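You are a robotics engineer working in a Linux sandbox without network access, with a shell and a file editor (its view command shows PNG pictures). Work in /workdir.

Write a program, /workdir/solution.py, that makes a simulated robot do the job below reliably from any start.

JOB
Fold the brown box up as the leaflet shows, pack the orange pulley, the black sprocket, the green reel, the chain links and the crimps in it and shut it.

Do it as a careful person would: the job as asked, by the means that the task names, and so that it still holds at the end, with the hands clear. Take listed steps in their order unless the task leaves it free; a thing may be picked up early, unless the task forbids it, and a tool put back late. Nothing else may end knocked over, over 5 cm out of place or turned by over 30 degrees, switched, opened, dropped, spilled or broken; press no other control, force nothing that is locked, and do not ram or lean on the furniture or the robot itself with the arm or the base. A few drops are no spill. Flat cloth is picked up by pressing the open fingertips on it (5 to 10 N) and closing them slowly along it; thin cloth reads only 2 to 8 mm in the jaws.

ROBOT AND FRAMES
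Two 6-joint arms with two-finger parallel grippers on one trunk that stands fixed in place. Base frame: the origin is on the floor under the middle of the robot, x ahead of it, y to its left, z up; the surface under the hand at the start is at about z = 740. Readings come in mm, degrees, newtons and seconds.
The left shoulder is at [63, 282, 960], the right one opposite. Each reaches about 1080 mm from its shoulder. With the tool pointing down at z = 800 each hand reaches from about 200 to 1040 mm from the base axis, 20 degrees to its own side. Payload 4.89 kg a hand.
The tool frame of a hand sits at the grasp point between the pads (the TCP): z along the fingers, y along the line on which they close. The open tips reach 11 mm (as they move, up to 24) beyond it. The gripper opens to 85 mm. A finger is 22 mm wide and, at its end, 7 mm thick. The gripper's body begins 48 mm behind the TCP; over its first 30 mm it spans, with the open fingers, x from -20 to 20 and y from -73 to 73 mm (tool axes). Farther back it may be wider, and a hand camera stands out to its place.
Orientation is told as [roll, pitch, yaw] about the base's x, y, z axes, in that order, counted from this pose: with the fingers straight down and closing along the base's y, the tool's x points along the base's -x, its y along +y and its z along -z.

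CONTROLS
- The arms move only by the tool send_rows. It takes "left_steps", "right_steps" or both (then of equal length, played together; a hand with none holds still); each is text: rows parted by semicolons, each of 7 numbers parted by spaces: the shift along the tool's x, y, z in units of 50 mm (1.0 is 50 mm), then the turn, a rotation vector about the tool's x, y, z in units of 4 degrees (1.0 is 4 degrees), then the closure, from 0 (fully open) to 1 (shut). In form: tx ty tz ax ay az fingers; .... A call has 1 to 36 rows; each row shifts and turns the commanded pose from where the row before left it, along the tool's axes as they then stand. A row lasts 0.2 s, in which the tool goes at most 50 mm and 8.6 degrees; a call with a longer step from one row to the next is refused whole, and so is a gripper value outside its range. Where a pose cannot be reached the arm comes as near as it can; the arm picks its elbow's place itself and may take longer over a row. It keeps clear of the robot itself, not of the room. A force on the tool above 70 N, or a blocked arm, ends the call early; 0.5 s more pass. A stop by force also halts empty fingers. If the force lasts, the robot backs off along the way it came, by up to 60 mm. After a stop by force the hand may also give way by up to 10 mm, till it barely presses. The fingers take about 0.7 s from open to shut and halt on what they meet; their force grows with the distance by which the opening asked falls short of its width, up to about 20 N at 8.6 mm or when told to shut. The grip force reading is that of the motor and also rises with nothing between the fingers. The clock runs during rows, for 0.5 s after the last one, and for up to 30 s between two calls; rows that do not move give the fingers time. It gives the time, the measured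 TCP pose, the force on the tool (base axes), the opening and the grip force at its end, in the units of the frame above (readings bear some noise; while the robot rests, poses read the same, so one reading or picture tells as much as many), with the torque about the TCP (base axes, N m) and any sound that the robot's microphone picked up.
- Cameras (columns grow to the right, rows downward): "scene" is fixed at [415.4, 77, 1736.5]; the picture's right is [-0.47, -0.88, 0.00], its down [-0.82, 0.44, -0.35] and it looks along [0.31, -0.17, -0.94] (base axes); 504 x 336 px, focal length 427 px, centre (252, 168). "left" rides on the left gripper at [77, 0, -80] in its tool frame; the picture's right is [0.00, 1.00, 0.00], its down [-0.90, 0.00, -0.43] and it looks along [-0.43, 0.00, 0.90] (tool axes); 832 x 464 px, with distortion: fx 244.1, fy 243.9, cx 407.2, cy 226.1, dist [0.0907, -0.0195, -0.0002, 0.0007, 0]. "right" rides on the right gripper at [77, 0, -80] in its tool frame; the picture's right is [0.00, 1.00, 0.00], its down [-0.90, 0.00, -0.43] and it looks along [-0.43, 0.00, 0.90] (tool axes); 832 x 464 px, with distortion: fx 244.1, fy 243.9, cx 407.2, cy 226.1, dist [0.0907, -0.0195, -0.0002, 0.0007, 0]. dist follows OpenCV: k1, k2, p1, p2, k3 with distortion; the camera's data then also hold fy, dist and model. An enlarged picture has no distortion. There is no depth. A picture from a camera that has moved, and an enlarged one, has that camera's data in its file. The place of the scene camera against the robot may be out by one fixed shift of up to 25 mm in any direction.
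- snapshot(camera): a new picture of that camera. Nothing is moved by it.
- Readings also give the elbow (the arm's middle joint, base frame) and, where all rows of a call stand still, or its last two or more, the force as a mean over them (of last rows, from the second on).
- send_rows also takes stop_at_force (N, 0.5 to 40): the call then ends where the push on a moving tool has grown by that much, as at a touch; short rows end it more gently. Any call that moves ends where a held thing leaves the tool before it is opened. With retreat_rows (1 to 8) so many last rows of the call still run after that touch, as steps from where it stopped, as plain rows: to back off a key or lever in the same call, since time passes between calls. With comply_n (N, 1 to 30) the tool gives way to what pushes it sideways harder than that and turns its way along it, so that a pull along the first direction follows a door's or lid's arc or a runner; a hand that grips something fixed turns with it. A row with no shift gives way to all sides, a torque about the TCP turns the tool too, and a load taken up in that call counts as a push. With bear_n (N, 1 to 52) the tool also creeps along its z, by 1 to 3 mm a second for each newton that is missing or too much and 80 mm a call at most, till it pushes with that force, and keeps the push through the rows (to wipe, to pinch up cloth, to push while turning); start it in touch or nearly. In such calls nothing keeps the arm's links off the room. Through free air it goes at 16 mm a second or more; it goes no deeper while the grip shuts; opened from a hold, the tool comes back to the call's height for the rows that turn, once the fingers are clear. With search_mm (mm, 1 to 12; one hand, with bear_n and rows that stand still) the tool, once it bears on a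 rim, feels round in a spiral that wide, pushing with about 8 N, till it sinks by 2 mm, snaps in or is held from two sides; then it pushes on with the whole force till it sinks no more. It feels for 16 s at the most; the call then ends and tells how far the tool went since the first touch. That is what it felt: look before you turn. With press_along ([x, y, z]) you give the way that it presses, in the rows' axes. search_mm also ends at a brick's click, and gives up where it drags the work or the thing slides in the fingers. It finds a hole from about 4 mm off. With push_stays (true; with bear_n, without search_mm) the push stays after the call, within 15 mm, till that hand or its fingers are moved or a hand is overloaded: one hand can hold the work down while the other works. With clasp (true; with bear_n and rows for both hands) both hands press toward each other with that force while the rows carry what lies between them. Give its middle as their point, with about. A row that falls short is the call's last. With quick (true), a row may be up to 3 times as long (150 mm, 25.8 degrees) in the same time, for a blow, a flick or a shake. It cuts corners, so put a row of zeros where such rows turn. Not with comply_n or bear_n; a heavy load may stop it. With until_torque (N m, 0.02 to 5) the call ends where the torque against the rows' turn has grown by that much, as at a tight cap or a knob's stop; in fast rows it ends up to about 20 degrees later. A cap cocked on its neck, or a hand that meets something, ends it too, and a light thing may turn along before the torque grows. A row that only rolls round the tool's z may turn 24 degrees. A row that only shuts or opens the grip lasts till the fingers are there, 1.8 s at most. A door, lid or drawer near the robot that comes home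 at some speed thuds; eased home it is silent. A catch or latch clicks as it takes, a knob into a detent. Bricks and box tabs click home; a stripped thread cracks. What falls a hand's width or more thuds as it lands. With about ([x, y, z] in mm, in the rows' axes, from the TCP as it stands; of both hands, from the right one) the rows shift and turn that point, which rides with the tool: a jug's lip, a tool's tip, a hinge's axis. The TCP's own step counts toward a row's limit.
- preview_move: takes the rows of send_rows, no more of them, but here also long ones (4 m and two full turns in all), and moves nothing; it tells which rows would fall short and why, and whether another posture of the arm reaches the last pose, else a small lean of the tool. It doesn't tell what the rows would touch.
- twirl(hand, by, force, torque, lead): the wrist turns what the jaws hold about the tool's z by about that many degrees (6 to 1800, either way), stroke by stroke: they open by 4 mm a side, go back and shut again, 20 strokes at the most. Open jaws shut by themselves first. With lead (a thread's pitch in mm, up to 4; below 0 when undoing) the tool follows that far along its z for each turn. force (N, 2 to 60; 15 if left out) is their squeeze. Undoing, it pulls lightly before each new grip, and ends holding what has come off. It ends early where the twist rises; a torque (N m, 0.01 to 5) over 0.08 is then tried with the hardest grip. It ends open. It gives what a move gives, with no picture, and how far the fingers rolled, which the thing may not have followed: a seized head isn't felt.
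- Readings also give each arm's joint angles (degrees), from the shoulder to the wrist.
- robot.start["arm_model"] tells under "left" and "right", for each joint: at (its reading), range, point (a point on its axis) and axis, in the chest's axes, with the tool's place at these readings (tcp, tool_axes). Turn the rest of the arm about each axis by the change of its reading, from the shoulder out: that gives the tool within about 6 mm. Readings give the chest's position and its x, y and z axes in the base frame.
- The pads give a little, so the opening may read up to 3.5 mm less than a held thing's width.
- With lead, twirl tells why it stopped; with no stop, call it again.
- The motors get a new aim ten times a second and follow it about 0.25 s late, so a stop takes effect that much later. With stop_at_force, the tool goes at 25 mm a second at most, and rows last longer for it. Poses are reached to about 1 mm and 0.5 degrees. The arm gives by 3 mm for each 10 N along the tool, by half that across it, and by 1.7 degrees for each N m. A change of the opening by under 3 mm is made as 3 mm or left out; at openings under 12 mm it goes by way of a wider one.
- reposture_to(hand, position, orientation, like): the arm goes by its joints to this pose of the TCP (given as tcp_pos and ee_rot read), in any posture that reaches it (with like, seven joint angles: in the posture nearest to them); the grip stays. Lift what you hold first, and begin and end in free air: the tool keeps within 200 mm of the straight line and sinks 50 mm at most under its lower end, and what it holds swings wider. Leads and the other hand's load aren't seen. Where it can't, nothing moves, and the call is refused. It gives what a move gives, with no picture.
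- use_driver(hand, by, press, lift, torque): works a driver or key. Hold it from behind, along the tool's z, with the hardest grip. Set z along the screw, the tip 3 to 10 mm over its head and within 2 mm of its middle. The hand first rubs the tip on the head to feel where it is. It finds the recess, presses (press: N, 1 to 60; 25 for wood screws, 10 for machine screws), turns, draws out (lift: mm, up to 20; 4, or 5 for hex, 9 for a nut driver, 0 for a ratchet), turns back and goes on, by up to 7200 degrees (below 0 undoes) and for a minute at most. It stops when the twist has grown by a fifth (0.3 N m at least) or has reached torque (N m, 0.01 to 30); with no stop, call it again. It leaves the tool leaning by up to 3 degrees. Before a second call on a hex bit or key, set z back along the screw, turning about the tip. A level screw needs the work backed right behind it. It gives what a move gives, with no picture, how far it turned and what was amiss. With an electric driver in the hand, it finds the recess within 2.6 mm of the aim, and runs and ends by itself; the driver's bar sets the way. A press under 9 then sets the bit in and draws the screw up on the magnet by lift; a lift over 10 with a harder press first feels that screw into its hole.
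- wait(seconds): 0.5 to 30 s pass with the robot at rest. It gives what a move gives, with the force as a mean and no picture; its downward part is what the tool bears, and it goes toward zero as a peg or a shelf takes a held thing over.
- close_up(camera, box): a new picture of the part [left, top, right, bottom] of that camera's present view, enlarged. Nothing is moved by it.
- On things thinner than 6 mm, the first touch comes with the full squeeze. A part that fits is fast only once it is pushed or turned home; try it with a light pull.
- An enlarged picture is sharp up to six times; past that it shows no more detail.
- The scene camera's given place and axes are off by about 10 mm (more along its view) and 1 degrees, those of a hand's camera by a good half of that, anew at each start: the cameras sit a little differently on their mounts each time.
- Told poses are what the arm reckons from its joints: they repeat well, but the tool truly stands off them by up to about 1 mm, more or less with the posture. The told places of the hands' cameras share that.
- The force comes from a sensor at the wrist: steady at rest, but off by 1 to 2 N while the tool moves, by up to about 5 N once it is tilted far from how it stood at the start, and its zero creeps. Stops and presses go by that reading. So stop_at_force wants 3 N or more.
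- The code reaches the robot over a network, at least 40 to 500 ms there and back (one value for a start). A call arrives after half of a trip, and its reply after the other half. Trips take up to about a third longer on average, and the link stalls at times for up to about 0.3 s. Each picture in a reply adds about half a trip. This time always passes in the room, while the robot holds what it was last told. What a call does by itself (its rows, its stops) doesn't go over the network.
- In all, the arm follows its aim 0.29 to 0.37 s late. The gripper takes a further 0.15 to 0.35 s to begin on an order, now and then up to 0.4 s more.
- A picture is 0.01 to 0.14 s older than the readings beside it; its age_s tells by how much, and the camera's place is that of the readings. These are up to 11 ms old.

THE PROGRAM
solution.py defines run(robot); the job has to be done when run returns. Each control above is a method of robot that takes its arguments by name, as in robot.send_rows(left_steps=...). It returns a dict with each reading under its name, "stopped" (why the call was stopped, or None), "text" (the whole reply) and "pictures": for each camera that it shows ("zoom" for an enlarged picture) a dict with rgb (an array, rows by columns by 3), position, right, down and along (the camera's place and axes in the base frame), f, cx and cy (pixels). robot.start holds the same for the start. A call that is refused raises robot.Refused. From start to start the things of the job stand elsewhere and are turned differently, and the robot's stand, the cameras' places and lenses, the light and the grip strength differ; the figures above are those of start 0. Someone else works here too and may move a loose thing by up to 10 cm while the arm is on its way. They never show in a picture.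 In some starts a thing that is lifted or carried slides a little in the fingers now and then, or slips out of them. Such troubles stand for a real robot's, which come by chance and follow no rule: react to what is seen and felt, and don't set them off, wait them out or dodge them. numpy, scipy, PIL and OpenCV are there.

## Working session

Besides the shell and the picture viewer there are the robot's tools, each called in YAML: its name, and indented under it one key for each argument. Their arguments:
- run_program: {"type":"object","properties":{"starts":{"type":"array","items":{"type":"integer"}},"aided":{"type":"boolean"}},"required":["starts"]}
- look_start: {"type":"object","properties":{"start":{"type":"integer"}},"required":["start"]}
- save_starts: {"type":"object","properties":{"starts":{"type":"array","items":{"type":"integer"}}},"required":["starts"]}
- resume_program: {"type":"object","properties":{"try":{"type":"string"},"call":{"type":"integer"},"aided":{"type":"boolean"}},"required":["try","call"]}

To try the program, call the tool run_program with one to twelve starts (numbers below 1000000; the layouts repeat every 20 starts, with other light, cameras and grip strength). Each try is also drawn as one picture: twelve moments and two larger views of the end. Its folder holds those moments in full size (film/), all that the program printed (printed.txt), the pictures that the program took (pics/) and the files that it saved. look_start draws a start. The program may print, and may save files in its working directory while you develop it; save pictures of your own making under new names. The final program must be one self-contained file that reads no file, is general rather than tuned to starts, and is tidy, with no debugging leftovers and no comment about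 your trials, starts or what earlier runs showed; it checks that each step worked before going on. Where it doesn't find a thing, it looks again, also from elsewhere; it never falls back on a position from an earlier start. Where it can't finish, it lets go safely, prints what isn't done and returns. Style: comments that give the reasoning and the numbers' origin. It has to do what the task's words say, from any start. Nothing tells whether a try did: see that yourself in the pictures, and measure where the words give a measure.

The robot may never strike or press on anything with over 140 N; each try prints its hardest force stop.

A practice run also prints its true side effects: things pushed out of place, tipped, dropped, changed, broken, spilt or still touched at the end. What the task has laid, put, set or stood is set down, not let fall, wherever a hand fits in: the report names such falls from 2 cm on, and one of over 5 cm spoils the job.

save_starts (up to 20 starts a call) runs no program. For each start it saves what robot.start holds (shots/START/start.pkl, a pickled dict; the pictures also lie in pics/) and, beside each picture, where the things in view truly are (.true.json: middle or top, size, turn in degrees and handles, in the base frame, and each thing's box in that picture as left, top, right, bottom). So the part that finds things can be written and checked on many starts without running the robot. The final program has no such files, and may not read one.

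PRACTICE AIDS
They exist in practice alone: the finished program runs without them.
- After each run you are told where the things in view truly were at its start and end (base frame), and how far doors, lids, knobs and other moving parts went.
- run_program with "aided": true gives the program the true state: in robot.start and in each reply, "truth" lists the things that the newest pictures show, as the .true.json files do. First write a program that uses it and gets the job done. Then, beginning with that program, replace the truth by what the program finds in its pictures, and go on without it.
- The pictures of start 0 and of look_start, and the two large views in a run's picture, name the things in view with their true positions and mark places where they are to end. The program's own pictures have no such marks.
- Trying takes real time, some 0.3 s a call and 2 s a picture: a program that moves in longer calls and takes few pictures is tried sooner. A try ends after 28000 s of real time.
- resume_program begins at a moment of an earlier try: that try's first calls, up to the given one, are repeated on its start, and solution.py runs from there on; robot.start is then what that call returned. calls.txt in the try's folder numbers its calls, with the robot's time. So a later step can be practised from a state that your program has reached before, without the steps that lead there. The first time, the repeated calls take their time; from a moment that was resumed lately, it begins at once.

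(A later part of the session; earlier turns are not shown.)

```bash
cd /workdir; sed -n 420,667p src/e_job.py; cat src/g_run.py
```

```text
        # No finger gets under the lid as it lies. Swung up to 60 degrees by a wing, it stays at 23.
        hands.go(RIGHT, on_wing(0, 30, 80), on_wing(0, 30), step=20)
        hands.move(RIGHT, *[on_wing(0, 0)] * 3)
        hands.move(RIGHT, *[on_wing(a, 0) for a in range(3, 61, 3)], step=10)
        hands.wait(3)
        hands.move(RIGHT, *[on_wing(a, 0) for a in range(57, 26, -3)], step=20)
        hands.go(RIGHT, *[on_wing(27, 30)] * 2, on_wing(27, 30, 70), step=20)
        self.expect('back wall', 23, 10)
        self.look(RIGHT, Pose((0, -300, 230), tool(90), 0))
        start = self.behind_lid(self.angles['back wall'], 0, 20)
        hands.go(RIGHT, Pose(start.tip + [0, -25, 100], start.axes), Pose(start.tip + [0, -15, 0]), start, step=25)
        hands.move(RIGHT, *[self.behind_lid(*a) for a in ((25, 0), (35, 5), (50, 10), (65, 15), (75, 20), (85, 24))],
                   step=8)
        hands.wait(4)
        hands.go(RIGHT, *[self.behind_lid(*a) for a in ((65, 15), (50, 5), (35, 0))], self.behind_lid(35, 0, 25), step=15)
        self.expect('back wall', 43, 10)
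        self.expect('lid', 4, 6)
        hands.let_up(LEFT, 70)
        self.look(LEFT, FRONT_VIEW)

    # ------------------------------------------------------------ packing

    def ground(self, point):
        """The height of what lies under a point."""
        if (abs(self.hands.frame.from_base(point)[:2]) < (SIDE_U, WALL_V)).all():
            return TABLE_Z + CARD
        return TABLE_Z + Board.HEIGHT * self.board.carries(point)

    def see_parts(self, view):
        """Notes the parts that show in a view; gives their names."""
        seen = {name: find_part(view, part, self.ground) for name, part in PARTS.items()}
        seen = {name: sighting for name, sighting in seen.items() if sighting}
        self.sightings.update(seen)
        return set(seen)

    def check_box(self):
        """Looks into the box; gives the names of the parts that lie clear of the lid's flaps in it."""
        fit = self.look(LEFT, Pose((45, 0, 125), leaning(0)))
        return {name for name in self.see_parts(fit.outlines[0].view)
                if margin(self.hands.frame.from_base(self.sightings[name].placed())) > 0}

    def seek(self, name):
        """Looks for a part over the board, and then all round the board and the box."""
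        hands = self.hands
        board = hands.frame.from_base(self.board.frame.origin)
        for tip, spin in ((board + (-10, 0, 200), 0), (board + (20, -110, 200), -20), (board + (-90, 0, 200), 0),
                          (board + (40, 110, 200), 0), ((45, 0, 125), 0), ((70, 60, 230), -45), ((-50, -30, 250), -70)):
            hands.go(LEFT, Pose(tip, leaning(spin), 60))
            if name in self.see_parts(self.view(LEFT)):
                return
        raise Stuck('the %s cannot be found' % name)

    def surroundings(self, name):
        """Points on the box's upright edges, and point sets of the other parts, in the box's frame."""
        card = np.vstack([PANELS[panel].edge @ rotation.T + shift for panel, (rotation, shift) in folded(self.angles).items()])
        others = [self.hands.frame.from_base(s.placed()) for other, s in self.sightings.items() if other != name]
        return card[card[:, 2] > 10], others

    def choose_slot(self, name, way, lean):
        """Where to set a part down that is held along `way`: its own slot, or the nearest with room.

        Gives what speaks against that place, in mm of detour, and the hand's pose.
        """
        shape, (card, others) = self.sightings[name].shape, self.surroundings(name)
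        others = [points for points in others if margin(points) > -40]
        obstacles = np.vstack([card[card[:, 1] > LID_V], *others])
        offsets = np.mgrid[-100:101:4, -80:81:4].reshape(2, -1).T
        best = (np.inf, None)
        for spin in range(-90, 46, 15):
            feet = np.c_[offsets + PARTS[name].slot, np.full(len(offsets), CARD)]
            outlines = Sighting(shape, (0, 0, 0), spin + 90 - way).placed() + feet[:, None]
            room = np.min([margin(outlines) + 2] + [gap(outlines, points) for points in others], axis=0)
            feet, room = feet[room > 2], room[room > 2]
            room = np.minimum(room, room_for_hand(feet + UP * shape.grip, leaning(spin, lean), shape.width(way) + 8, obstacles))
            costs = np.linalg.norm(feet[:, :2] - PARTS[name].slot, axis=1) + cramp(room) + abs(spin + 20) / 30
            if len(costs) and costs.min() < best[0]:
                best = costs.min(), Pose(feet[costs.argmin()] + UP * shape.grip, leaning(spin, lean))
        return best

    def choose_grip(self, name):
        """How to take a part so that there is room for the hand both there and in the box.

        Gives the hand's pose, the part's own azimuth that the jaws close along, and the lean.
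        """
        hands, sighting = self.hands, self.sightings[name]
        card, others = self.surroundings(name)
        shape, tip = sighting.shape, hands.frame.from_base(sighting.foot + UP * sighting.shape.grip)
        for lean in (15, 30):       # leaning more, the arm reaches 60 mm farther
            grips, slots = [], {}
            for way in shape.ways:
                spin = wrap(sighting.yaw - hands.frame.pose[2] + way - 70, 180) - 20
                grip = Pose(tip, leaning(spin, lean), shape.width(way) + SPARE_OPENING)
                room = room_for_hand(tip[None], grip.axes, grip.width, np.vstack([card, *others]))[0]
                kind = round(shape.width(way))
                if kind not in slots:
                    slots[kind] = self.choose_slot(name, way, lean)[0]
                # A narrow grip leaves more choice in the box for the parts that follow.
                grips.append((cramp(room) + slots[kind] + grip.width / 2 + abs(spin + 10) / 20, way, grip))
            for cost, way, grip in sorted(grips, key=lambda grip: grip[0]):
                if np.isfinite(cost) and hands.reaches(LEFT, aloft(grip), grip):
                    return grip, way, lean
        raise Stuck('there is no room to take the %s' % name)

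    def approach(self, name):
        """Brings the hand over a part and looks again, since it may have been moved meanwhile."""
        hands = self.hands
        for _ in range(4):
            grip, way, lean = self.choose_grip(name)
            here = hands.aimed(LEFT)
            if np.linalg.norm(here.tip - aloft(grip).tip) < 8 and angle_between(here, grip) < 20:
                hands.go(LEFT, aloft(grip))
                return grip, way, lean
            hands.go(LEFT, aloft(grip))
            if name not in self.see_parts(self.view(LEFT)):
                break
        return None

    def take(self, grip):
        """Goes down round a part and lifts it; True if it came along."""
        hands = self.hands
        if hands.move(LEFT, grip, step=5, stop_at_force=5):
            if hands.pose(LEFT).tip[2] > grip.tip[2] + 7:       # on top of something
                hands.go(LEFT, aloft(grip), step=15)
                return False
            hands.shift(LEFT, UP * 2)
        hands.move(LEFT, *[Pose(width=grip.width - SPARE_OPENING - 10)] * 6)
        if hands.holding(LEFT) and not hands.move(LEFT, Pose(aloft(grip).tip), step=12, carrying=True):
            return True
        self.let_go()
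        return False

    def let_go(self):
        self.hands.release(LEFT)
        self.hands.go(LEFT, aloft(self.hands.aimed(LEFT)), step=15)

    def lower(self, place):
        """Lowers the held part till it touches; True if that is about at the place's height."""
        hands = self.hands
        hands.go(LEFT, Pose(aloft(place).tip, place.axes), step=20, swing=6)
        if not hands.move(LEFT, Pose(place.tip + UP * 8), step=5, stop_at_force=5, carrying=True):
            hands.move(LEFT, Pose(place.tip - UP * 3), step=1.5, stop_at_force=4, carrying=True)
        # It may have slid a little in the fingers; much higher, it is on a wall or another part.
        return hands.holding(LEFT) and hands.pose(LEFT).tip[2] < place.tip[2] + 12

    def transfer(self, name):
        """Takes a part into the box with the left hand; True if it was set down on the base."""
        hands, choice = self.hands, self.approach(name)
        if not choice or not self.take(choice[0]):
            return False
        (grip, way, lean), frame = choice, hands.frame
        for _ in range(3):
            slot = self.choose_slot(name, way, lean)[1]
            if not slot or hands.move(LEFT, aloft(slot), step=20, swing=6, carrying=True):
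                break
            self.look(LEFT)
            if hands.holding(LEFT) and self.lower(slot):
                self.let_go()
                return True
            hands.go(LEFT, aloft(slot), step=15)
            if not hands.holding(LEFT):
                break
            self.check_box()
        if hands.holding(LEFT):      # it goes back to where it came from
            self.lower(Pose(hands.frame.from_base(frame.to_base(grip.tip)), hands.frame.axes.T @ frame.axes @ grip.axes))
        self.let_go()
        return False

    def pack(self):
        """Packs the parts in the order of the task. One that slips is sought and taken again."""
        self.park(RIGHT)
        placed = set()
        for _ in range(3 * len(PARTS)):
            placed &= self.check_box()
            name = next((name for name in PARTS if name not in placed), None)
            if not name:
                return
            self.seek(name)
            if self.transfer(name):
                placed.add(name)
        raise Stuck('the %s does not get into the box' % name)

    # ------------------------------------------------------------ shutting

    def tuck_wings(self):
        """Stands the back wall up and brings the lid down till both wings are inside; False if it jams."""
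        hands = self.hands
        hands.move(RIGHT, *[self.behind_lid(*a) for a in ((40, 0), (50, 5), (65, 10), (80, 15), (88, 26))], step=8)
        # The second finger opens past the near wing, dips and pushes it in.
        hands.move(RIGHT, *[self.behind_lid(88, 26, 0, *finger) for finger in ((85, 0), (85, 25), (60, 25))], step=5, swing=4)
        jammed = hands.move(RIGHT, *[self.behind_lid(90, lid, 0, 60, 25) for lid in (36, 44, 52, 60)],
                            step=4, stop_at_force=12)
        if not jammed:
            hands.move(RIGHT, *[self.behind_lid(90, 60, 0, *finger) for finger in ((75, 25), (75, 0), (0, 0))], step=5, swing=4)
        return not jammed

    def bring_lid_down(self):
        """One try at shutting the lid, from where it stands."""
        hands = self.hands
        self.look(LEFT, FRONT_VIEW)
        start = self.behind_lid(self.angles['back wall'], self.angles['lid'], 25)
        hands.go(RIGHT, Pose(start.tip + [0, -25, 100], start.axes, 0), start, step=25)
        # The left fingers hold the box by the ridge, and their slanting side funnels the flap inside.
        hands.go(LEFT, Pose((10, 83.5, RIDGE_Z + 40), tool(-90, 15, 90), 0), Pose((10, 83.5, RIDGE_Z + 6)))
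        hands.move(LEFT, Pose((10, 83.5, RIDGE_Z - 4)), step=2, stop_at_force=4)
        hands.bear(LEFT, 20)
        free = (self.angles['lid'] > 55 or self.tuck_wings()) and not hands.move(
            RIGHT, *[self.behind_lid(90, lid) for lid in (68, 75, 82)], step=4, stop_at_force=12)
        hands.let_up(LEFT, 0)
        hands.go(LEFT, Pose((10, 150, 100)))
        if free:
            hands.move(RIGHT, *[self.behind_lid(90, lid) for lid in (90, 96)], step=3, stop_at_force=12)
            hands.wait(10)
        hands.shift(RIGHT, [0, -20, 100], step=15)
        self.park(RIGHT)

    def shut_lid(self):
        """Leaflet 8. A lid that springs back does so within seconds; it is looked at from the side."""
        for _ in range(3):
            self.bring_lid_down()
            self.hands.wait(10)
            self.expect('back wall', 90, 5)
            for name in ('near wing', 'far wing', 'flap'):
                self.expect(name, 88)
            if self.gauge('lid', 90, LEFT, Pose((-60, 20, 140), leaning(0))) > 86:
                return
        raise Stuck('the lid does not stay shut')

    def withdraw(self):
        """Sets down what a hand still holds, lets go and lifts both hands clear."""
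        hands = self.hands
        for hand in (LEFT, RIGHT):
            with suppress(Stuck, self.robot.Refused):
                hands.aim[hand] = hands.tcp(hand)
                if hands.holding(hand):
                    hands.move(hand, Pose([*hands.pose(hand).tip[:2], 3]), step=3, stop_at_force=4, carrying=True)
                    hands.release(hand)
                hands.let_up(hand, max(0.0, 160 - hands.pose(hand).tip[2]))

    def steps(self):
        return [self.survey, self.place_blank, self.fold_sides, self.fold_back_ears, self.fold_front_ears,
                self.raise_front_wall, self.roll_front_wall, self.fold_lid_flaps, self.raise_back_wall, self.pack,
                self.shut_lid]


BACK_VIEW = Pose((0, -120, 160), tool(90), 0)
LID_VIEW = Pose((0, -290, 150), tool(90), 0)
FRONT_VIEW = Pose((0, 130, 150), tool(-90, 15, 90), 0)


def run(robot):
    job = Job(robot)
    steps = job.steps()
    try:
        while steps:
            steps[0]()
            steps.pop(0)
    except (Stuck, robot.Refused) as trouble:
        print('Stopped: %s. Not done: %s.' % (trouble, ', '.join(s.__name__.replace('_', ' ') for s in steps)))
    else:
        print('The box is folded, packed and shut.')
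    finally:
        job.withdraw()
```

```bash
cd /workdir; cat src/c_vision.py
```

```text
# ---------------------------------------------------------------- seeing the box
# Things are told apart by the logs of colour ratios, which shadows leave alone, counted from the
# green table's own values in the same picture:
#               red / green     red / blue
#     floor        +0.16           +0.1
#     card      +0.2 to +0.6    +0.3 to +0.9     (the more where card lights card)

class View:
    """A hand camera's picture without distortion, and where the camera stood."""

    def __init__(self, hand, picture, mount):
        self.hand = hand
        self.focal = np.array([picture['f'], picture.get('fy', picture['f'])])
        self.centre = np.array([picture['cx'], picture['cy']])
        matrix = np.diag([*self.focal, 1.0])
        matrix[:2, 2] = self.centre
        self.rgb = cv2.undistort(picture['rgb'].astype(np.float32), matrix,
                                 np.array(picture.get('dist', np.zeros(5)), float))
        self.told_position = np.array(picture['position'], float)
        self.told_axes = np.array([picture['right'], picture['down'], picture['along']], float)
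        self.set_mount(mount)

        self.smooth = cv2.GaussianBlur(self.rgb, (0, 0), 0.9) + 4      # + 4: black has no hue
        self.light = self.smooth.max(axis=2)
        red, warm = (np.log(self.smooth[..., 0] / self.smooth[..., k]) for k in (1, 2))
        greenish = (red < -0.04) & (warm > red + 0.03) & (self.light > 50)
        self.red = red - (np.median(red[greenish]) if greenish.sum() > 1000 else -0.13)
        self.warm = warm - (np.median(warm[greenish]) if greenish.sum() > 1000 else 0.05)
        self.table = (abs(self.red) < 0.085) & (abs(self.warm) < 0.15) & (self.light > 30)
        self.card = (self.red > 0.13) & (self.red < 0.7) & (self.warm > 0.22) & (self.light > 40)
        self.backdrop = self.table | (self.warm < 0.18) & (self.light > 55)

    def set_mount(self, mount):
        """Corrects the told place by the mount's error: a shift (mm) and a turn (degrees)."""
        self.position = self.told_position + mount[:3] @ self.told_axes
        self.axes = Rotation.from_rotvec(np.radians(mount[3:])).as_matrix() @ self.told_axes

    def project(self, points):
        local = (points - self.position) @ self.axes.T
        return local[..., :2] / np.maximum(local[..., 2:], 10.0) * self.focal + self.centre

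    def on_plane(self, pixels, z):
        """Where the rays of these pixels meet the level plane at height z."""
        pixels = np.asarray(pixels, float)
        rays = np.concatenate([(pixels - self.centre) / self.focal, np.ones(pixels.shape[:-1] + (1,))], -1)
        rays = rays @ self.axes
        return self.position + rays * (z - self.position[2]) / np.minimum(rays[..., 2:], -0.05)

    @staticmethod
    def lookup(image, pixels):
        """The image's nearest values; zero outside it."""
        column, row = np.moveaxis(np.round(pixels).astype(int), -1, 0)
        inside = (column >= 0) & (column < image.shape[1]) & (row >= 0) & (row < image.shape[0])
        return image[np.where(inside, row, 0), np.where(inside, column, 0)] * inside

    def paint(self, polygons):
        """A mask of the picture, set where any of these polygons (base frame) would show."""
        mask = np.zeros(self.red.shape, np.uint8)
        for polygon in polygons:
            corners = np.clip(self.project(polygon), -2e4, 2e4)
            cv2.fillPoly(mask, [np.round(corners * 16).astype(np.int32)], 1, shift=4)
        return mask


class Outline:
    """Points of the box that should lie on its outline in a view, and where that is seen to run."""

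    def __init__(self, view, places):
        self.view = view
        covered = view.paint([face for name in PANELS for face in slab(name, places)])
        names, points, normals = [], [], []
        for index, (name, panel) in enumerate(PANELS.items()):
            rotation, shift = places[name]
            middle = panel.edge @ rotation.T + shift
            pixel = view.project(middle)
            along = view.project(middle + panel.tangent @ rotation.T) - pixel
            across = along[:, ::-1] * [1, -1] / np.maximum(np.linalg.norm(along, axis=1, keepdims=True), 1e-6)
            thickness = view.project(middle + rotation[:, 2]) - pixel
            for normal in (across, -across):
                # Of the edge's two faces, the one that stands farther out draws the outline.
                point = panel.edge + np.outer(np.sign((thickness * normal).sum(1)), UP * CARD / 2)
                rim = view.project(point @ rotation.T + shift)
                free = view.lookup(view.light, rim) > 5
                for distance in (2.5, 4.5):
                    free &= view.lookup(covered, rim + distance * normal) == 0
                names.append(np.full(free.sum(), index))
                points.append(point[free])
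                normals.append(normal[free])
        self.panel, self.point, self.normal = map(np.concatenate, (names, points, normals))
        self.found = np.zeros(len(self.panel), bool)
        self.seen = np.zeros((len(self.panel), 2))

    def placed(self, places):
        rotations, shifts = (np.array(part)[self.panel] for part in zip(*places.values()))
        return np.einsum('nij,nj->ni', rotations, self.point) + shifts

    def match(self, places, reach):
        """Seeks across the outline, `reach` pixels each way, for the nearest step off the card."""
        if not len(self.panel):
            return
        view, rim = self.view, self.view.project(self.placed(places))
        steps = np.arange(-reach - 3, reach + 3.1, 0.5)
        pixels = (rim[:, None] + steps[:, None] * self.normal[:, None]).astype(np.float32)
        colour = cv2.remap(view.smooth, pixels[..., 0], pixels[..., 1], cv2.INTER_LINEAR,
                           borderMode=cv2.BORDER_REPLICATE)
        warm = np.log(colour[..., 0] / colour[..., 2])
        # The step lies where the colour is an even mix of those 2.5 pixels to either side.
        count = len(steps) - 11
        inner, here, after, outer = (slice(k, k + count) for k in (0, 5, 6, 11))
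        mix = colour[:, inner] + colour[:, outer]
        level = np.log(mix[..., 0] / mix[..., 2])
        before, behind = warm[:, here] - level, warm[:, after] - level
        step = (view.lookup(view.card, pixels[:, inner]) & view.lookup(view.backdrop, pixels[:, outer])
                & (before >= -0.004) & (behind < 0.004) & (before > behind))
        offset = steps[here] + 0.5 * before / np.maximum(before - behind, 1e-6)
        best = np.argmin(np.where(step, abs(offset), np.inf), axis=1)
        rows = np.arange(len(best))
        self.found = step[rows, best]
        self.seen = rim + np.where(self.found, offset[rows, best], 0)[:, None] * self.normal

    def errors(self, places):
        return ((self.view.project(self.placed(places)) - self.seen) * self.normal).sum(1)[self.found]

    def tally(self, places):
        """How many points agree with the picture, and how many have bare table on their card side."""
        inside = self.view.project(self.placed(places)) - 3.5 * self.normal
        return int((abs(self.errors(places)) < 1.5).sum()), int(self.view.lookup(self.view.table, inside).sum())


def search_box(view, frame, angles, shift, swing):
    """Tries all places within `shift` mm and `swing` degrees; gives the one that suits the view best."""
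    places = folded(angles, frame)
    outline = Outline(view, places)
    if len(outline.panel) < 20:
        return frame
    pick = slice(None, None, max(1, len(outline.panel) // 120))
    rim = outline.placed(places)[pick]
    outward = outline.normal[pick] @ view.axes[:2]
    outward -= np.outer(outward[:, 2], np.ones(3)) * (rim - view.position) / (rim - view.position)[:, 2:]
    outward /= np.linalg.norm(outward, axis=1, keepdims=True)
    evidence = view.card.astype(np.float32) - view.table
    best = frame.pose
    for step, shift, swing in ((10.0, shift, swing), (3.0, 12.0, 4.0)):
        probes = [frame.from_base(rim + side * step * outward) for side in (-1, 1)]
        grid = np.mgrid[-shift:shift + 1:step, -shift:shift + 1:step].reshape(2, -1).T + best[:2]
        offsets = np.c_[grid, np.zeros(len(grid))][:, None]
        scores = []
        for yaw in best[2] + np.arange(-swing, swing + 0.1, step / 3):
            inside, outside = (view.lookup(evidence, view.project(Frame(0, 0, yaw).to_base(p) + offsets))
                               for p in probes)
            score = (inside - outside).sum(1)
            scores.append((score.max(), *grid[score.argmax()], yaw))
        best = np.array(max(scores)[1:])
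    return Frame(*best)


def search_crease(view, frame, angles, name, board):
    """Tries all angles of one crease; gives the one that covers most card and least backdrop.

    Of angles that the view cannot tell apart, it is the one nearest to what is expected.
    """
    evidence = (view.card * 1.0 - view.backdrop) * (1 - view.paint([board.corners]))
    scores = {}
    for angle in range(0, 111, 5):
        places = folded({**angles, name: angle}, frame)
        covered = view.paint([face for panel in PANELS for face in slab(panel, places)])
        scores[angle] = evidence[covered > 0].sum() - 3 * abs(angle - angles[name])
    return max(scores, key=scores.get)


class Fit:
    """Fits the box's outline to views: its place, its loose creases and, if asked, the camera mounts.

    `doubts` tells for each loose crease how far, in degrees, it may be off the given angle.
    """

    def __init__(self, views, frame, angles, doubts, mounts=None):
        hands = list(mounts or ())
        start = np.concatenate([frame.pose, [angles.get(name, 0.0) for name in doubts]]
                               + [mounts[hand] for hand in hands])
        # The mounts are off by about 5 mm and 0.5 degrees, as the task says.
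        spread = np.concatenate([[30, 30, 10], list(doubts.values())] + [[5, 5, 5, 0.6, 0.6, 0.6]] * len(hands))

        def adopt(values):
            self.frame = Frame(*values[:3])
            self.angles = {**angles, **dict(zip(doubts, values[3:]))}
            self.mounts = dict(zip(hands, values[3 + len(doubts):].reshape(-1, 6)))
            for view in views:
                if view.hand in self.mounts:
                    view.set_mount(self.mounts[view.hand])
            return folded(self.angles, self.frame)

        def residuals(values, outlines, tolerance):
            places = adopt(values)
            errors = np.concatenate([outline.errors(places) for outline in outlines])
            # Errors along one edge go together, so a point counts as good to only two pixels;
            # those beyond the tolerance count ever less.
            soft = np.sign(errors) * tolerance * np.sqrt(np.log1p((errors / tolerance) ** 2))
            return np.concatenate([soft / 2, (values - start) / spread])

        values = start
        for reach in (16, 8, 4, 3):
            places = adopt(values)
            outlines = [Outline(view, places) for view in views]
            for outline in outlines:
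                outline.match(places, reach)
            result = least_squares(residuals, values, args=(outlines, reach / 4), x_scale=spread, max_nfev=12)
            values = result.x
        places = adopt(values)
        self.outlines = outlines
        self.tallies = [outline.tally(places) for outline in outlines]
        self.sigma = np.sqrt(np.diag(np.linalg.inv(result.jac.T @ result.jac)))
        self.doubts = dict(zip(doubts, self.sigma[3:]))

    def sound(self):
        """True if every view bears the fit out, and together they fix the box's place."""
        return (all(agree >= 30 and deny <= 0.1 * agree for agree, deny in self.tallies)
                and max(self.sigma[:2]) < 2.0 and self.sigma[2] < 0.9)


class Board:
    """The board that the parts lie on."""

    SIZE, HEIGHT = np.array([250.0, 150.0]), 10.0

    def __init__(self, frame):
        self.frame = frame
        length, width = self.SIZE / 2
        self.corners = frame.to_base([(u, v, self.HEIGHT) for u, v in rectangle(-length, length, -width, width)])
        self.near_y = self.corners[:, 1].min()

    def carries(self, point):
        return bool((abs(self.frame.from_base(point)[:2]) < self.SIZE / 2).all())


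def map_table(views, frame):
    """From views of the flat blank: the x of the table's front edge, and the board."""
    cell = 2.0
    x, y = np.mgrid[300:1100:cell, -600:500:cell]

    def votes(z, evidence):
        points = np.stack([x, y, np.full_like(x, z)], -1)
        total = np.zeros(x.shape)
        for view in views:
            ahead = (points - view.position) @ view.axes[2] > 50
            total += view.lookup(evidence(view), view.project(points)) * ahead
        return total

    # The table begins where, coming from the robot, most of the floor is behind and green ahead.
    green = votes(TABLE_Z, lambda view: view.table * 2.0 - (view.light > 50))
    blank = np.zeros(x.shape, np.uint8)
    for name in PANELS:
        corners = (slab(name, folded({}, frame))[0][:, :2] - (x[0, 0], y[0, 0])) / cell
        cv2.fillPoly(blank, [np.round(corners[:, ::-1]).astype(np.int32)], 1)
    blank = cv2.dilate(blank, np.ones((7, 7))) > 0
    near = (abs(y - frame.pose[1] - 50) < 350) & (x < frame.pose[0]) & ~blank
    edge = x[np.argmin(np.cumsum((np.sign(green) * near).sum(1))), 0] + cell / 2

    # The board has the card's colour; the duster is far more yellow.
    wood = votes(TABLE_Z + Board.HEIGHT, lambda view: (view.card & (view.warm < 0.7)) * 1.0 - view.table) > 0
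    wood &= ~blank & (x > edge + 20) & (y > frame.pose[1])
    wood = cv2.morphologyEx(wood.astype(np.uint8), cv2.MORPH_OPEN, np.ones((3, 3)))
    for contour in cv2.findContours(wood, cv2.RETR_EXTERNAL, cv2.CHAIN_APPROX_SIMPLE)[0]:
        (column, row), size, angle = cv2.minAreaRect(contour)
        if np.allclose(np.sort(size) * cell, np.sort(Board.SIZE), atol=30):
            yaw = wrap(-angle + 90 * (size[0] > size[1]), 180)
            return edge, Board(Frame(x[0, 0] + row * cell, y[0, 0] + column * cell, yaw))
    return edge, None
```

```bash
cd /workdir; cat src/c_x_parts.py; cat dev/dbg.py dev/build.py
```

```text
# ---------------------------------------------------------------- the parts
# Sizes are in mm, measured with the hand cameras.

def ring(radius, *heights):
    return [(*radius * heading(a)[:2], z) for z in heights for a in range(0, 360, 15)]


def block(length, width, height):
    corners = np.array(rectangle(-length / 2, length / 2, -width / 2, width / 2))
    return [(*point, z) for z in (0, height) for a, b in zip(corners, np.roll(corners, -1, axis=0))
            for point in np.linspace(a, b, 8, endpoint=False)]


class Shape:
    """One way for a part to lie: points on its rims, and the azimuths along which jaws can hold it.

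    The finger tips hold it at height `grip`. Of the points, those in `sure` always show its colour.
    """

    def __init__(self, points, ways, grip=5.0, sure=None):
        self.points, self.sure = np.array(points), np.array(sure or points)
        self.ways, self.grip = ways, grip

    def width(self, way):
        return np.ptp(self.points[self.points[:, 2] > self.grip] @ heading(way))

    def tipped(self):
        """The same on its edge, as it may land after a slip."""
        points = self.points @ turn([1, 0, 0], 90)
        return Shape(points - [0, np.ptp(points[:, 1]) / 2, points[:, 2].min()], [90], 12.0)


class Part:
    """A thing to pack, and its slot (u, v) in the box.

    `colour` tells for each pixel of a view how much it is like the part. Colours come out
    stronger or weaker with camera and light, so the outline is tried at several `levels`;
    a fair share of what lies within must reach `core`.
    """

    def __init__(self, shape, slot, colour, levels, core):
        self.shapes, self.slot = [shape, shape.tipped()], slot
        self.colour, self.levels, self.core = colour, levels, core


# As a View's red and warm, the parts read: pulley 0.7 and 1.1, sprocket 0.17 and 0.05,
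# reel -0.3 and -0.15, chain links 0.9 and 0.85, crimps -0.3 and -0.9.
ANY_WAY, BY_SIDES = range(0, 180, 15), (0, 90)
PARTS = {
    'orange pulley': Part(Shape(ring(22, 0, 16), ANY_WAY), (48, -24),
                          lambda view: view.red * (abs(view.warm - view.red - 0.5) < 0.32),
                          (0.45, 0.52, 0.59, 0.66), 0.55),
    'black sprocket': Part(Shape(ring(21.5, 0, 3) + ring(11.7, 17), ANY_WAY, grip=8.0), (-49, -22),
                           lambda view: (0.5 - view.warm) * (view.red > 0.08) * (view.light > 6) * (view.light < 150),
                           (0.2, 0.3, 0.38), 0.33),
    'green reel': Part(Shape(ring(22, 0, 18), ANY_WAY, sure=ring(22, 18)), (-1, -37),
                       lambda view: (0.2 - view.red) * (view.warm > view.red - 0.1),
                       (0.12, 0.22, 0.3, 0.38), 0.36),
    'chain links': Part(Shape(block(50, 34, 18), BY_SIDES), (28, 31),
                        lambda view: view.red * (view.warm < view.red + 0.14), (0.4, 0.55, 0.7), 0.65),
    'crimps': Part(Shape(block(46, 30, 18), BY_SIDES), (-30, 31),
                   lambda view: -view.warm * (view.warm < view.red - 0.2), (0.2, 0.35, 0.5), 0.45),
}
FINGER_ROW = 264                # below this row, a hand's camera sees its own fingers


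class Sighting:
    """A part where it lies: its shape, the middle of its foot (base frame) and its yaw."""

    def __init__(self, shape, foot, yaw):
        self.shape, self.foot, self.yaw = shape, np.array(foot, float), yaw

    def placed(self, points=None):
        return (self.shape.points if points is None else points) @ turn(UP, self.yaw).T + self.foot


def fit_part(view, hull, shape, foot, yaw):
    """Lays a shape into a blob's convex hull; gives what is left amiss (mm) and the sighting.

    They are compared by how far each reaches in 24 directions of the picture. Blur takes
    about two pixels off a blob all round, which is fitted too.
    """
    directions = np.array([heading(a)[:2] for a in range(0, 360, 15)]).T
    seen = (hull @ directions).max(axis=0)
    scale = (foot - view.position) @ view.axes[2] / view.focal[0]

    def sighting(values):
        return Sighting(shape, (*values[:2], foot[2]), values[2] * (shape.ways is not ANY_WAY))

    def residuals(values):
        least, most = ((view.project(sighting(values).placed(points)) @ directions).max(axis=0)
                       for points in (shape.sure, shape.points))
        whole = seen + values[3]
        return np.append((np.clip(whole, least, most) - whole) * scale, values[3] - 2)

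    result = least_squares(residuals, [*foot[:2], yaw, 2], loss='soft_l1', x_scale=[1, 1, 3, 1], max_nfev=15)
    return np.sqrt(np.mean(result.fun ** 2)), sighting(result.x)


def find_part(view, part, ground):
    """The best sighting of a part in a view, or None. `ground` tells the height under a point."""
    colour, fits = part.colour(view)[:FINGER_ROW], []
    for level in part.levels:
        mask = cv2.medianBlur((colour > level).astype(np.uint8), 3)
        for contour in cv2.findContours(mask, cv2.RETR_EXTERNAL, cv2.CHAIN_APPROX_SIMPLE)[0]:
            hull = cv2.convexHull(contour)
            if cv2.contourArea(contour) < max(100, 0.6 * cv2.contourArea(hull)):
                continue
            hull = hull[:, 0].astype(float)
            rim = view.on_plane(hull, TABLE_Z + 15)
            foot = (rim.min(axis=0) + rim.max(axis=0)) / 2
            inside = cv2.drawContours(np.zeros_like(mask), [contour], 0, 1, cv2.FILLED) > 0
            if not 25 < np.ptp(rim, axis=0).max() < 110 or np.percentile(colour[inside], 85) < part.core:
                continue
            foot[2] = ground(foot)
            for shape in part.shapes:
                for yaw in (0,) if shape.ways is ANY_WAY else (0, 60, 120):
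                    error, sighting = fit_part(view, hull, shape, foot, yaw)
                    fits.append((error + 0.7 * (shape is not part.shapes[0]), sighting))    # tipping is rare
    error, sighting = min(fits, key=lambda fit: fit[0], default=(np.inf, None))
    return sighting if error < 2.2 else None


# ---------------------------------------------------------------- room for the hand

def room_for_hand(tips, axes, width, obstacles):
    """For each place of the finger tips, how near the hand comes to any of these points.

    The hand's half sizes, along and across the closing line, are tabled by height over the tips:
    fingers, knuckles, linkage and body. The camera is a ball beside it.
    """
    x, y, z = np.moveaxis((obstacles - tips[:, None]) @ axes, -1, 0)
    finger = width / 2
    along = np.interp(-z, (5, 6, 38, 46, 100), (finger + FINGER_THICKNESS, finger + KNUCKLE, finger + KNUCKLE, finger + 31, 73))
    across = np.interp(-z, (36, 40, 95, 110), (FINGER_WIDTH / 2, 20, 20, 54))
    hand = np.linalg.norm(np.maximum([abs(x) - across, abs(y) - along, z], 0), axis=0)
    camera = np.linalg.norm([x - 81, y, z + 92 + tip_reach(width)], axis=0) - 34
    return np.minimum(hand, camera).min(axis=1)


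def margin(points):
    """How far an outline keeps within the part of the base that the lid's wings and flap leave free."""
    u, v = points[..., 0], points[..., 1]
    return np.minimum(75.5 - abs(u), 63 - abs(v + 1.5)).min(axis=-1)


def gap(outlines, other):
    """The clear distance between convex outlines and another one; below zero where they overlap."""
    directions = np.array([heading(a) for a in range(0, 360, 15)]).T
    return ((other @ directions).min(axis=0) - (outlines @ directions).max(axis=-2)).max(axis=-1)


def cramp(room):
    """What tight room is worth in mm of detour: 5 mm cover the errors of camera and arm."""
    return np.where(room > 0.5, 12 * np.maximum(0, 5 - room), np.inf)


def leaning(spin, lean=15):
    """Tool axes that close level, with the hand leant toward its camera for more reach."""
    return tool(spin, lean, spin + 180)


def angle_between(pose, other):
    return np.degrees(Rotation.from_matrix(pose.axes.T @ other.axes).magnitude())


SPARE_OPENING = 14.0            # over a part's width, on the way down round it
CARRY_Z = RIDGE_Z + 22          # of the finger tips: what they hold then passes 10 mm over the walls


def aloft(pose):
    return Pose([*pose.tip[:2], CARRY_Z], pose.axes, pose.width)


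# ======================= DEBUG (dev only)
import pickle as _pk, time as _time, traceback as _tb
np.set_printoptions(precision=1,suppress=True,linewidth=250)
TN={'front wall':'front wall','wall top':'ridge','inner wall':'inner wall','back wall':'back wall','lid':'lid','lid flap':'flap'}
for _a,_b in (('left','far'),('right','near')):
    for _c,_d in (('side','side'),('front ear','front ear'),('back ear','back ear'),('lid wing','wing')): TN[_a+' '+_c]=_b+' '+_d
def _ab(n): return ''.join(w[0] for w in n.split()) if ' ' in n else n
def true_pose(truths):
    T={t['name']:t for t in truths}; ang={TN[k[10:]]:t['now'] for k,t in T.items() if 'now' in t and k[10:] in TN}
    M={'':(0,0),' left side':(89,0),' right side':(-89,0),' back wall':(0,-81.5),' front wall':(0,81.5)}
    if abs(ang.get('back wall',9))<1: M[' lid']=(0,-130.3)
    if abs(ang.get('back wall',9))<1 and abs(ang.get('lid',9))<1: M.update({' lid flap':(0,-283)})
    A=[];B=[]
    for k,m in M.items():
        t=T.get('brown box'+k)
        if t: A.append(m); B.append(t.get('pivot',t['centre'])[:2])
    if len(A)<2: return None,ang
    A=np.array(A,float);B=np.array(B); a=A-A.mean(0); c=B-B.mean(0)
    yaw=np.degrees(np.arctan2((a[:,0]*c[:,1]-a[:,1]*c[:,0]).sum(),(a*c).sum()))
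    o=B.mean(0)-turn(UP,yaw)[:2,:2]@A.mean(0); return np.r_[o,yaw],ang
class Proxy:
    def __init__(s,r): s.r=r; s.start=r.start; s.Refused=r.Refused; s.n=CALL0; s.t=0; s.truth=r.start.get('truth',[]); s.log=[]; s.trace=open('trace.txt','w'); s.job=None; s.seen={}; s.seen2={}
    def __getattr__(s,k):
        f=getattr(s.r,k)
        def g(**kw):
            if k=='preview_move': return f(**kw)
            r=f(**kw); s.n+=1; s.t=r.get('time',s.t)
            where=' '.join('%s:%d'%(f.name,f.lineno) for f in _tb.extract_stack() if 'solution' in f.filename and f.name not in('g','run','call','_run','w','move','go','shift','wait'))
            if k in('snapshot','close_up'): s.truth=r.get('truth',[]); s.pic=r['pictures']
            else:
                h=None if 'left_steps' in kw and 'right_steps' in kw else 'left' if 'left_steps' in kw else 'right' if 'right_steps' in kw else None
                H=s.job.hands; old=H.reading; H.reading=r
                txt=' '.join('%s tip %s aim %s F %s w %.1f g %.0f'%(x[0],H.pose(x).tip,H.aimed(x).tip,H.force(x),H.opening(x),r[x+'_grasp_force']) for x in([h] if h else (LEFT,RIGHT))); H.reading=old
                ex=[l[:90] for l in r['text'].split('\n') if l and not l.startswith(('time','left_','right_','chest','left joints','right joints','stops so','truth'))]
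                ta=true_pose(r.get('truth',[]))[1]; ch={n:a for n,a in ta.items() if abs(s.seen2.get(n,0)-a)>=1.5}; s.seen2.update(ch)
                s.trace.write('%d t%.0f %s | %s %s %s\n'%(s.n,s.t,' '.join(where.split()[-2:]),txt,' '.join('%s=%.0f'%(_ab(n),a) for n,a in ch.items()),[e[:60] for e in ex] or '')); s.trace.flush()
                for l in ex:
                    if 'as much as was asked' not in l and 'changed by as' not in l: print('   >',s.n,where.split()[-2:],l)
            return r
        return g
def _state(job):
    d=dict(vars(job)); d.pop('robot'); h=d.pop('hands'); d['_h']={k:v for k,v in vars(h).items() if k not in('robot','reading')}
    def enc(v):
        if isinstance(v,Frame): return 'Frame(*%r)'%[float(x) for x in v.pose]
        if isinstance(v,Board): return 'Board(%s)'%enc(v.frame)
        if isinstance(v,np.ndarray): return 'np.array(%r)'%v.tolist()
        if isinstance(v,dict): return '{'+','.join('%r:%s'%(k,enc(x)) for k,x in v.items())+'}'
        if isinstance(v,tuple): return '('+''.join(enc(x)+',' for x in v)+')'
        if isinstance(v,list): return '['+''.join(enc(x)+',' for x in v)+']'
        if isinstance(v,np.generic): return repr(v.item())
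        if hasattr(v,'__dict__'): return '_mk(%s,%s)'%(type(v).__name__,enc(vars(v)))
        return repr(v)
    return enc(d)
def _mk(c,d): o=c.__new__(c); o.__dict__.update(d); return o
def report(job,tag):
    P=job.robot; tp,ta=true_pose(P.truth)
    ch={n:a for n,a in ta.items() if abs(P.seen.get(n,0)-a)>=1.5 or abs(job.angles.get(n,0)-a)>6}; P.seen.update(ch)
    print('  %d %s'%(P.n,tag),job.hands.frame.pose,'' if tp is None else 'err %s'%(job.hands.frame.pose-tp),' '.join('%s %.0f/%.0f'%(_ab(n),job.angles.get(n,0),a) for n,a in ch.items()) if ta else ' '.join('%s %.0f'%(_ab(n),job.angles[n]) for n in job.doubts))
_locate=Job.locate
def locate(self,hand,*a,**k):
    P=self.robot; pre=dict(frame=self.hands.frame.pose.copy(),angles=dict(self.angles),doubts=dict(self.doubts),mounts=dict(self.mounts))
    fit=_locate(self,hand,*a,**k)
    report(self,'%s %s%s'%(hand[0],fit.tallies[0],'' if fit.sound() else ' UNSOUND %s'%fit.sigma[:3]))
    P.log.append(dict(n=P.n,hand=hand,pic=P.pic[hand],truth=P.truth,**pre)); return fit
Job.locate=locate
_see=Job.see_parts
def see_parts(self,view):
    P=self.robot; seen=_see(self,view); T={t['name']:t for t in P.truth}; out=[]
    for n in PARTS:
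        if n in seen:
            s=self.sightings[n]; t=T.get(n); f=self.hands.frame.from_base(s.foot)
            out.append('%s%s(%.0f,%.0f,%.0f)%s'%(n.split()[-1][:4],'' if s.shape is PARTS[n].shapes[0] else ' TIPPED',*f,'' if not t else ' e%.1f'%np.linalg.norm(s.foot[:2]-t['centre'][:2])+(' y%.0f'%wrap(s.yaw-t['yaw'],180) if s.shape.ways is not ANY_WAY else '')))
    print('    %d'%P.n,*out)
    if not P.log or P.log[-1]['n']!=P.n: P.log.append(dict(n=P.n,hand=LEFT,pic=P.pic[LEFT],truth=P.truth,mounts=dict(self.mounts),frame=self.hands.frame.pose.copy(),angles=dict(self.angles),doubts={}))
    return seen
Job.see_parts=see_parts
_steps=Job.steps
def steps(self):
    P=self.robot; P.job=self; out=[]; todo=_steps(self); names=[s.__name__ for s in todo]
    if STATE:
        d=eval(STATE); vars(self.hands).update(d.pop('_h')); vars(self).update(d)
    todo=todo[names.index(FIRST or names[0]):names.index(LAST or names[-1])+1]
    for s in todo:
        def w(s=s):
            open('state_%s.txt'%s.__name__,'w').write('%d\n%s'%(P.n,_state(self)))
            print('== %s call %d t %.0f'%(s.__name__,P.n,P.t)); s()
        w.__name__=s.__name__; out.append(w)
    nxt=names.index(todo[-1].__name__)+1
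    if nxt<len(names):
        def end(): open('state_%s.txt'%names[nxt],'w').write('%d\n%s'%(P.n,_state(self))); print('== next %s call %d'%(names[nxt],P.n))
        out.append(end)
    return out
Job.steps=steps
_run=run
def run(robot):
    global CALL0,STATE,FIRST,LAST
    CALL0,STATE,FIRST,LAST=RESUME[min(RESUME,key=lambda t:abs(t-robot.start.get('time',0)))]
    P=Proxy(robot); t0=_time.process_time()
    try: _run(P)
    except Exception: print(_tb.format_exc()[-1500:])
    if P.truth:
        P.snapshot(camera='scene'); report(P.job,'end')
    print('calls',P.n,'t',P.t,'cpu %.0f'%(_time.process_time()-t0)); _pk.dump(P.log,open('log.pkl','wb')); print(' '*1500)
"""build.py [final] | [from=RUN:first[:last],...] [last=step] [extra=file]"""
import sys,glob
a=dict(x.split('=') if '=' in x else (x,1) for x in sys.argv[1:])
s=''.join(open(f).read() for f in sorted(glob.glob('/workdir/src/*.py')))
if 'final' not in a:
    res={0.0:(0,None,None,a.get('last'))}
    for f in a['from'].split(',') if 'from' in a else ():
        r,first,*last=f.split(':'); d=glob.glob('/workdir/runs/%s'%r) or glob.glob('/workdir/runs/%s*'%r); assert len(d)==1,d
        call,state=open('%s/state_%s.txt'%(d[0],first)).read().split('\n',1); print('resume',d[0].split('/')[-1],'call',call)
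        t=[float(l.split()[1]) for l in open(d[0]+'/calls.txt') if l.split()[0]==call][0]
        res[t]=(int(call),state,first,last[0] if last else a.get('last'))
    if 'extra' in a: s+='\n'+open(a['extra']).read()
    s+='\nRESUME=%r\n'%res+open('/workdir/dev/dbg.py').read()
open(a.get('out','/workdir/solution.py'),'w').write(s); compile(s,'s','exec')
```

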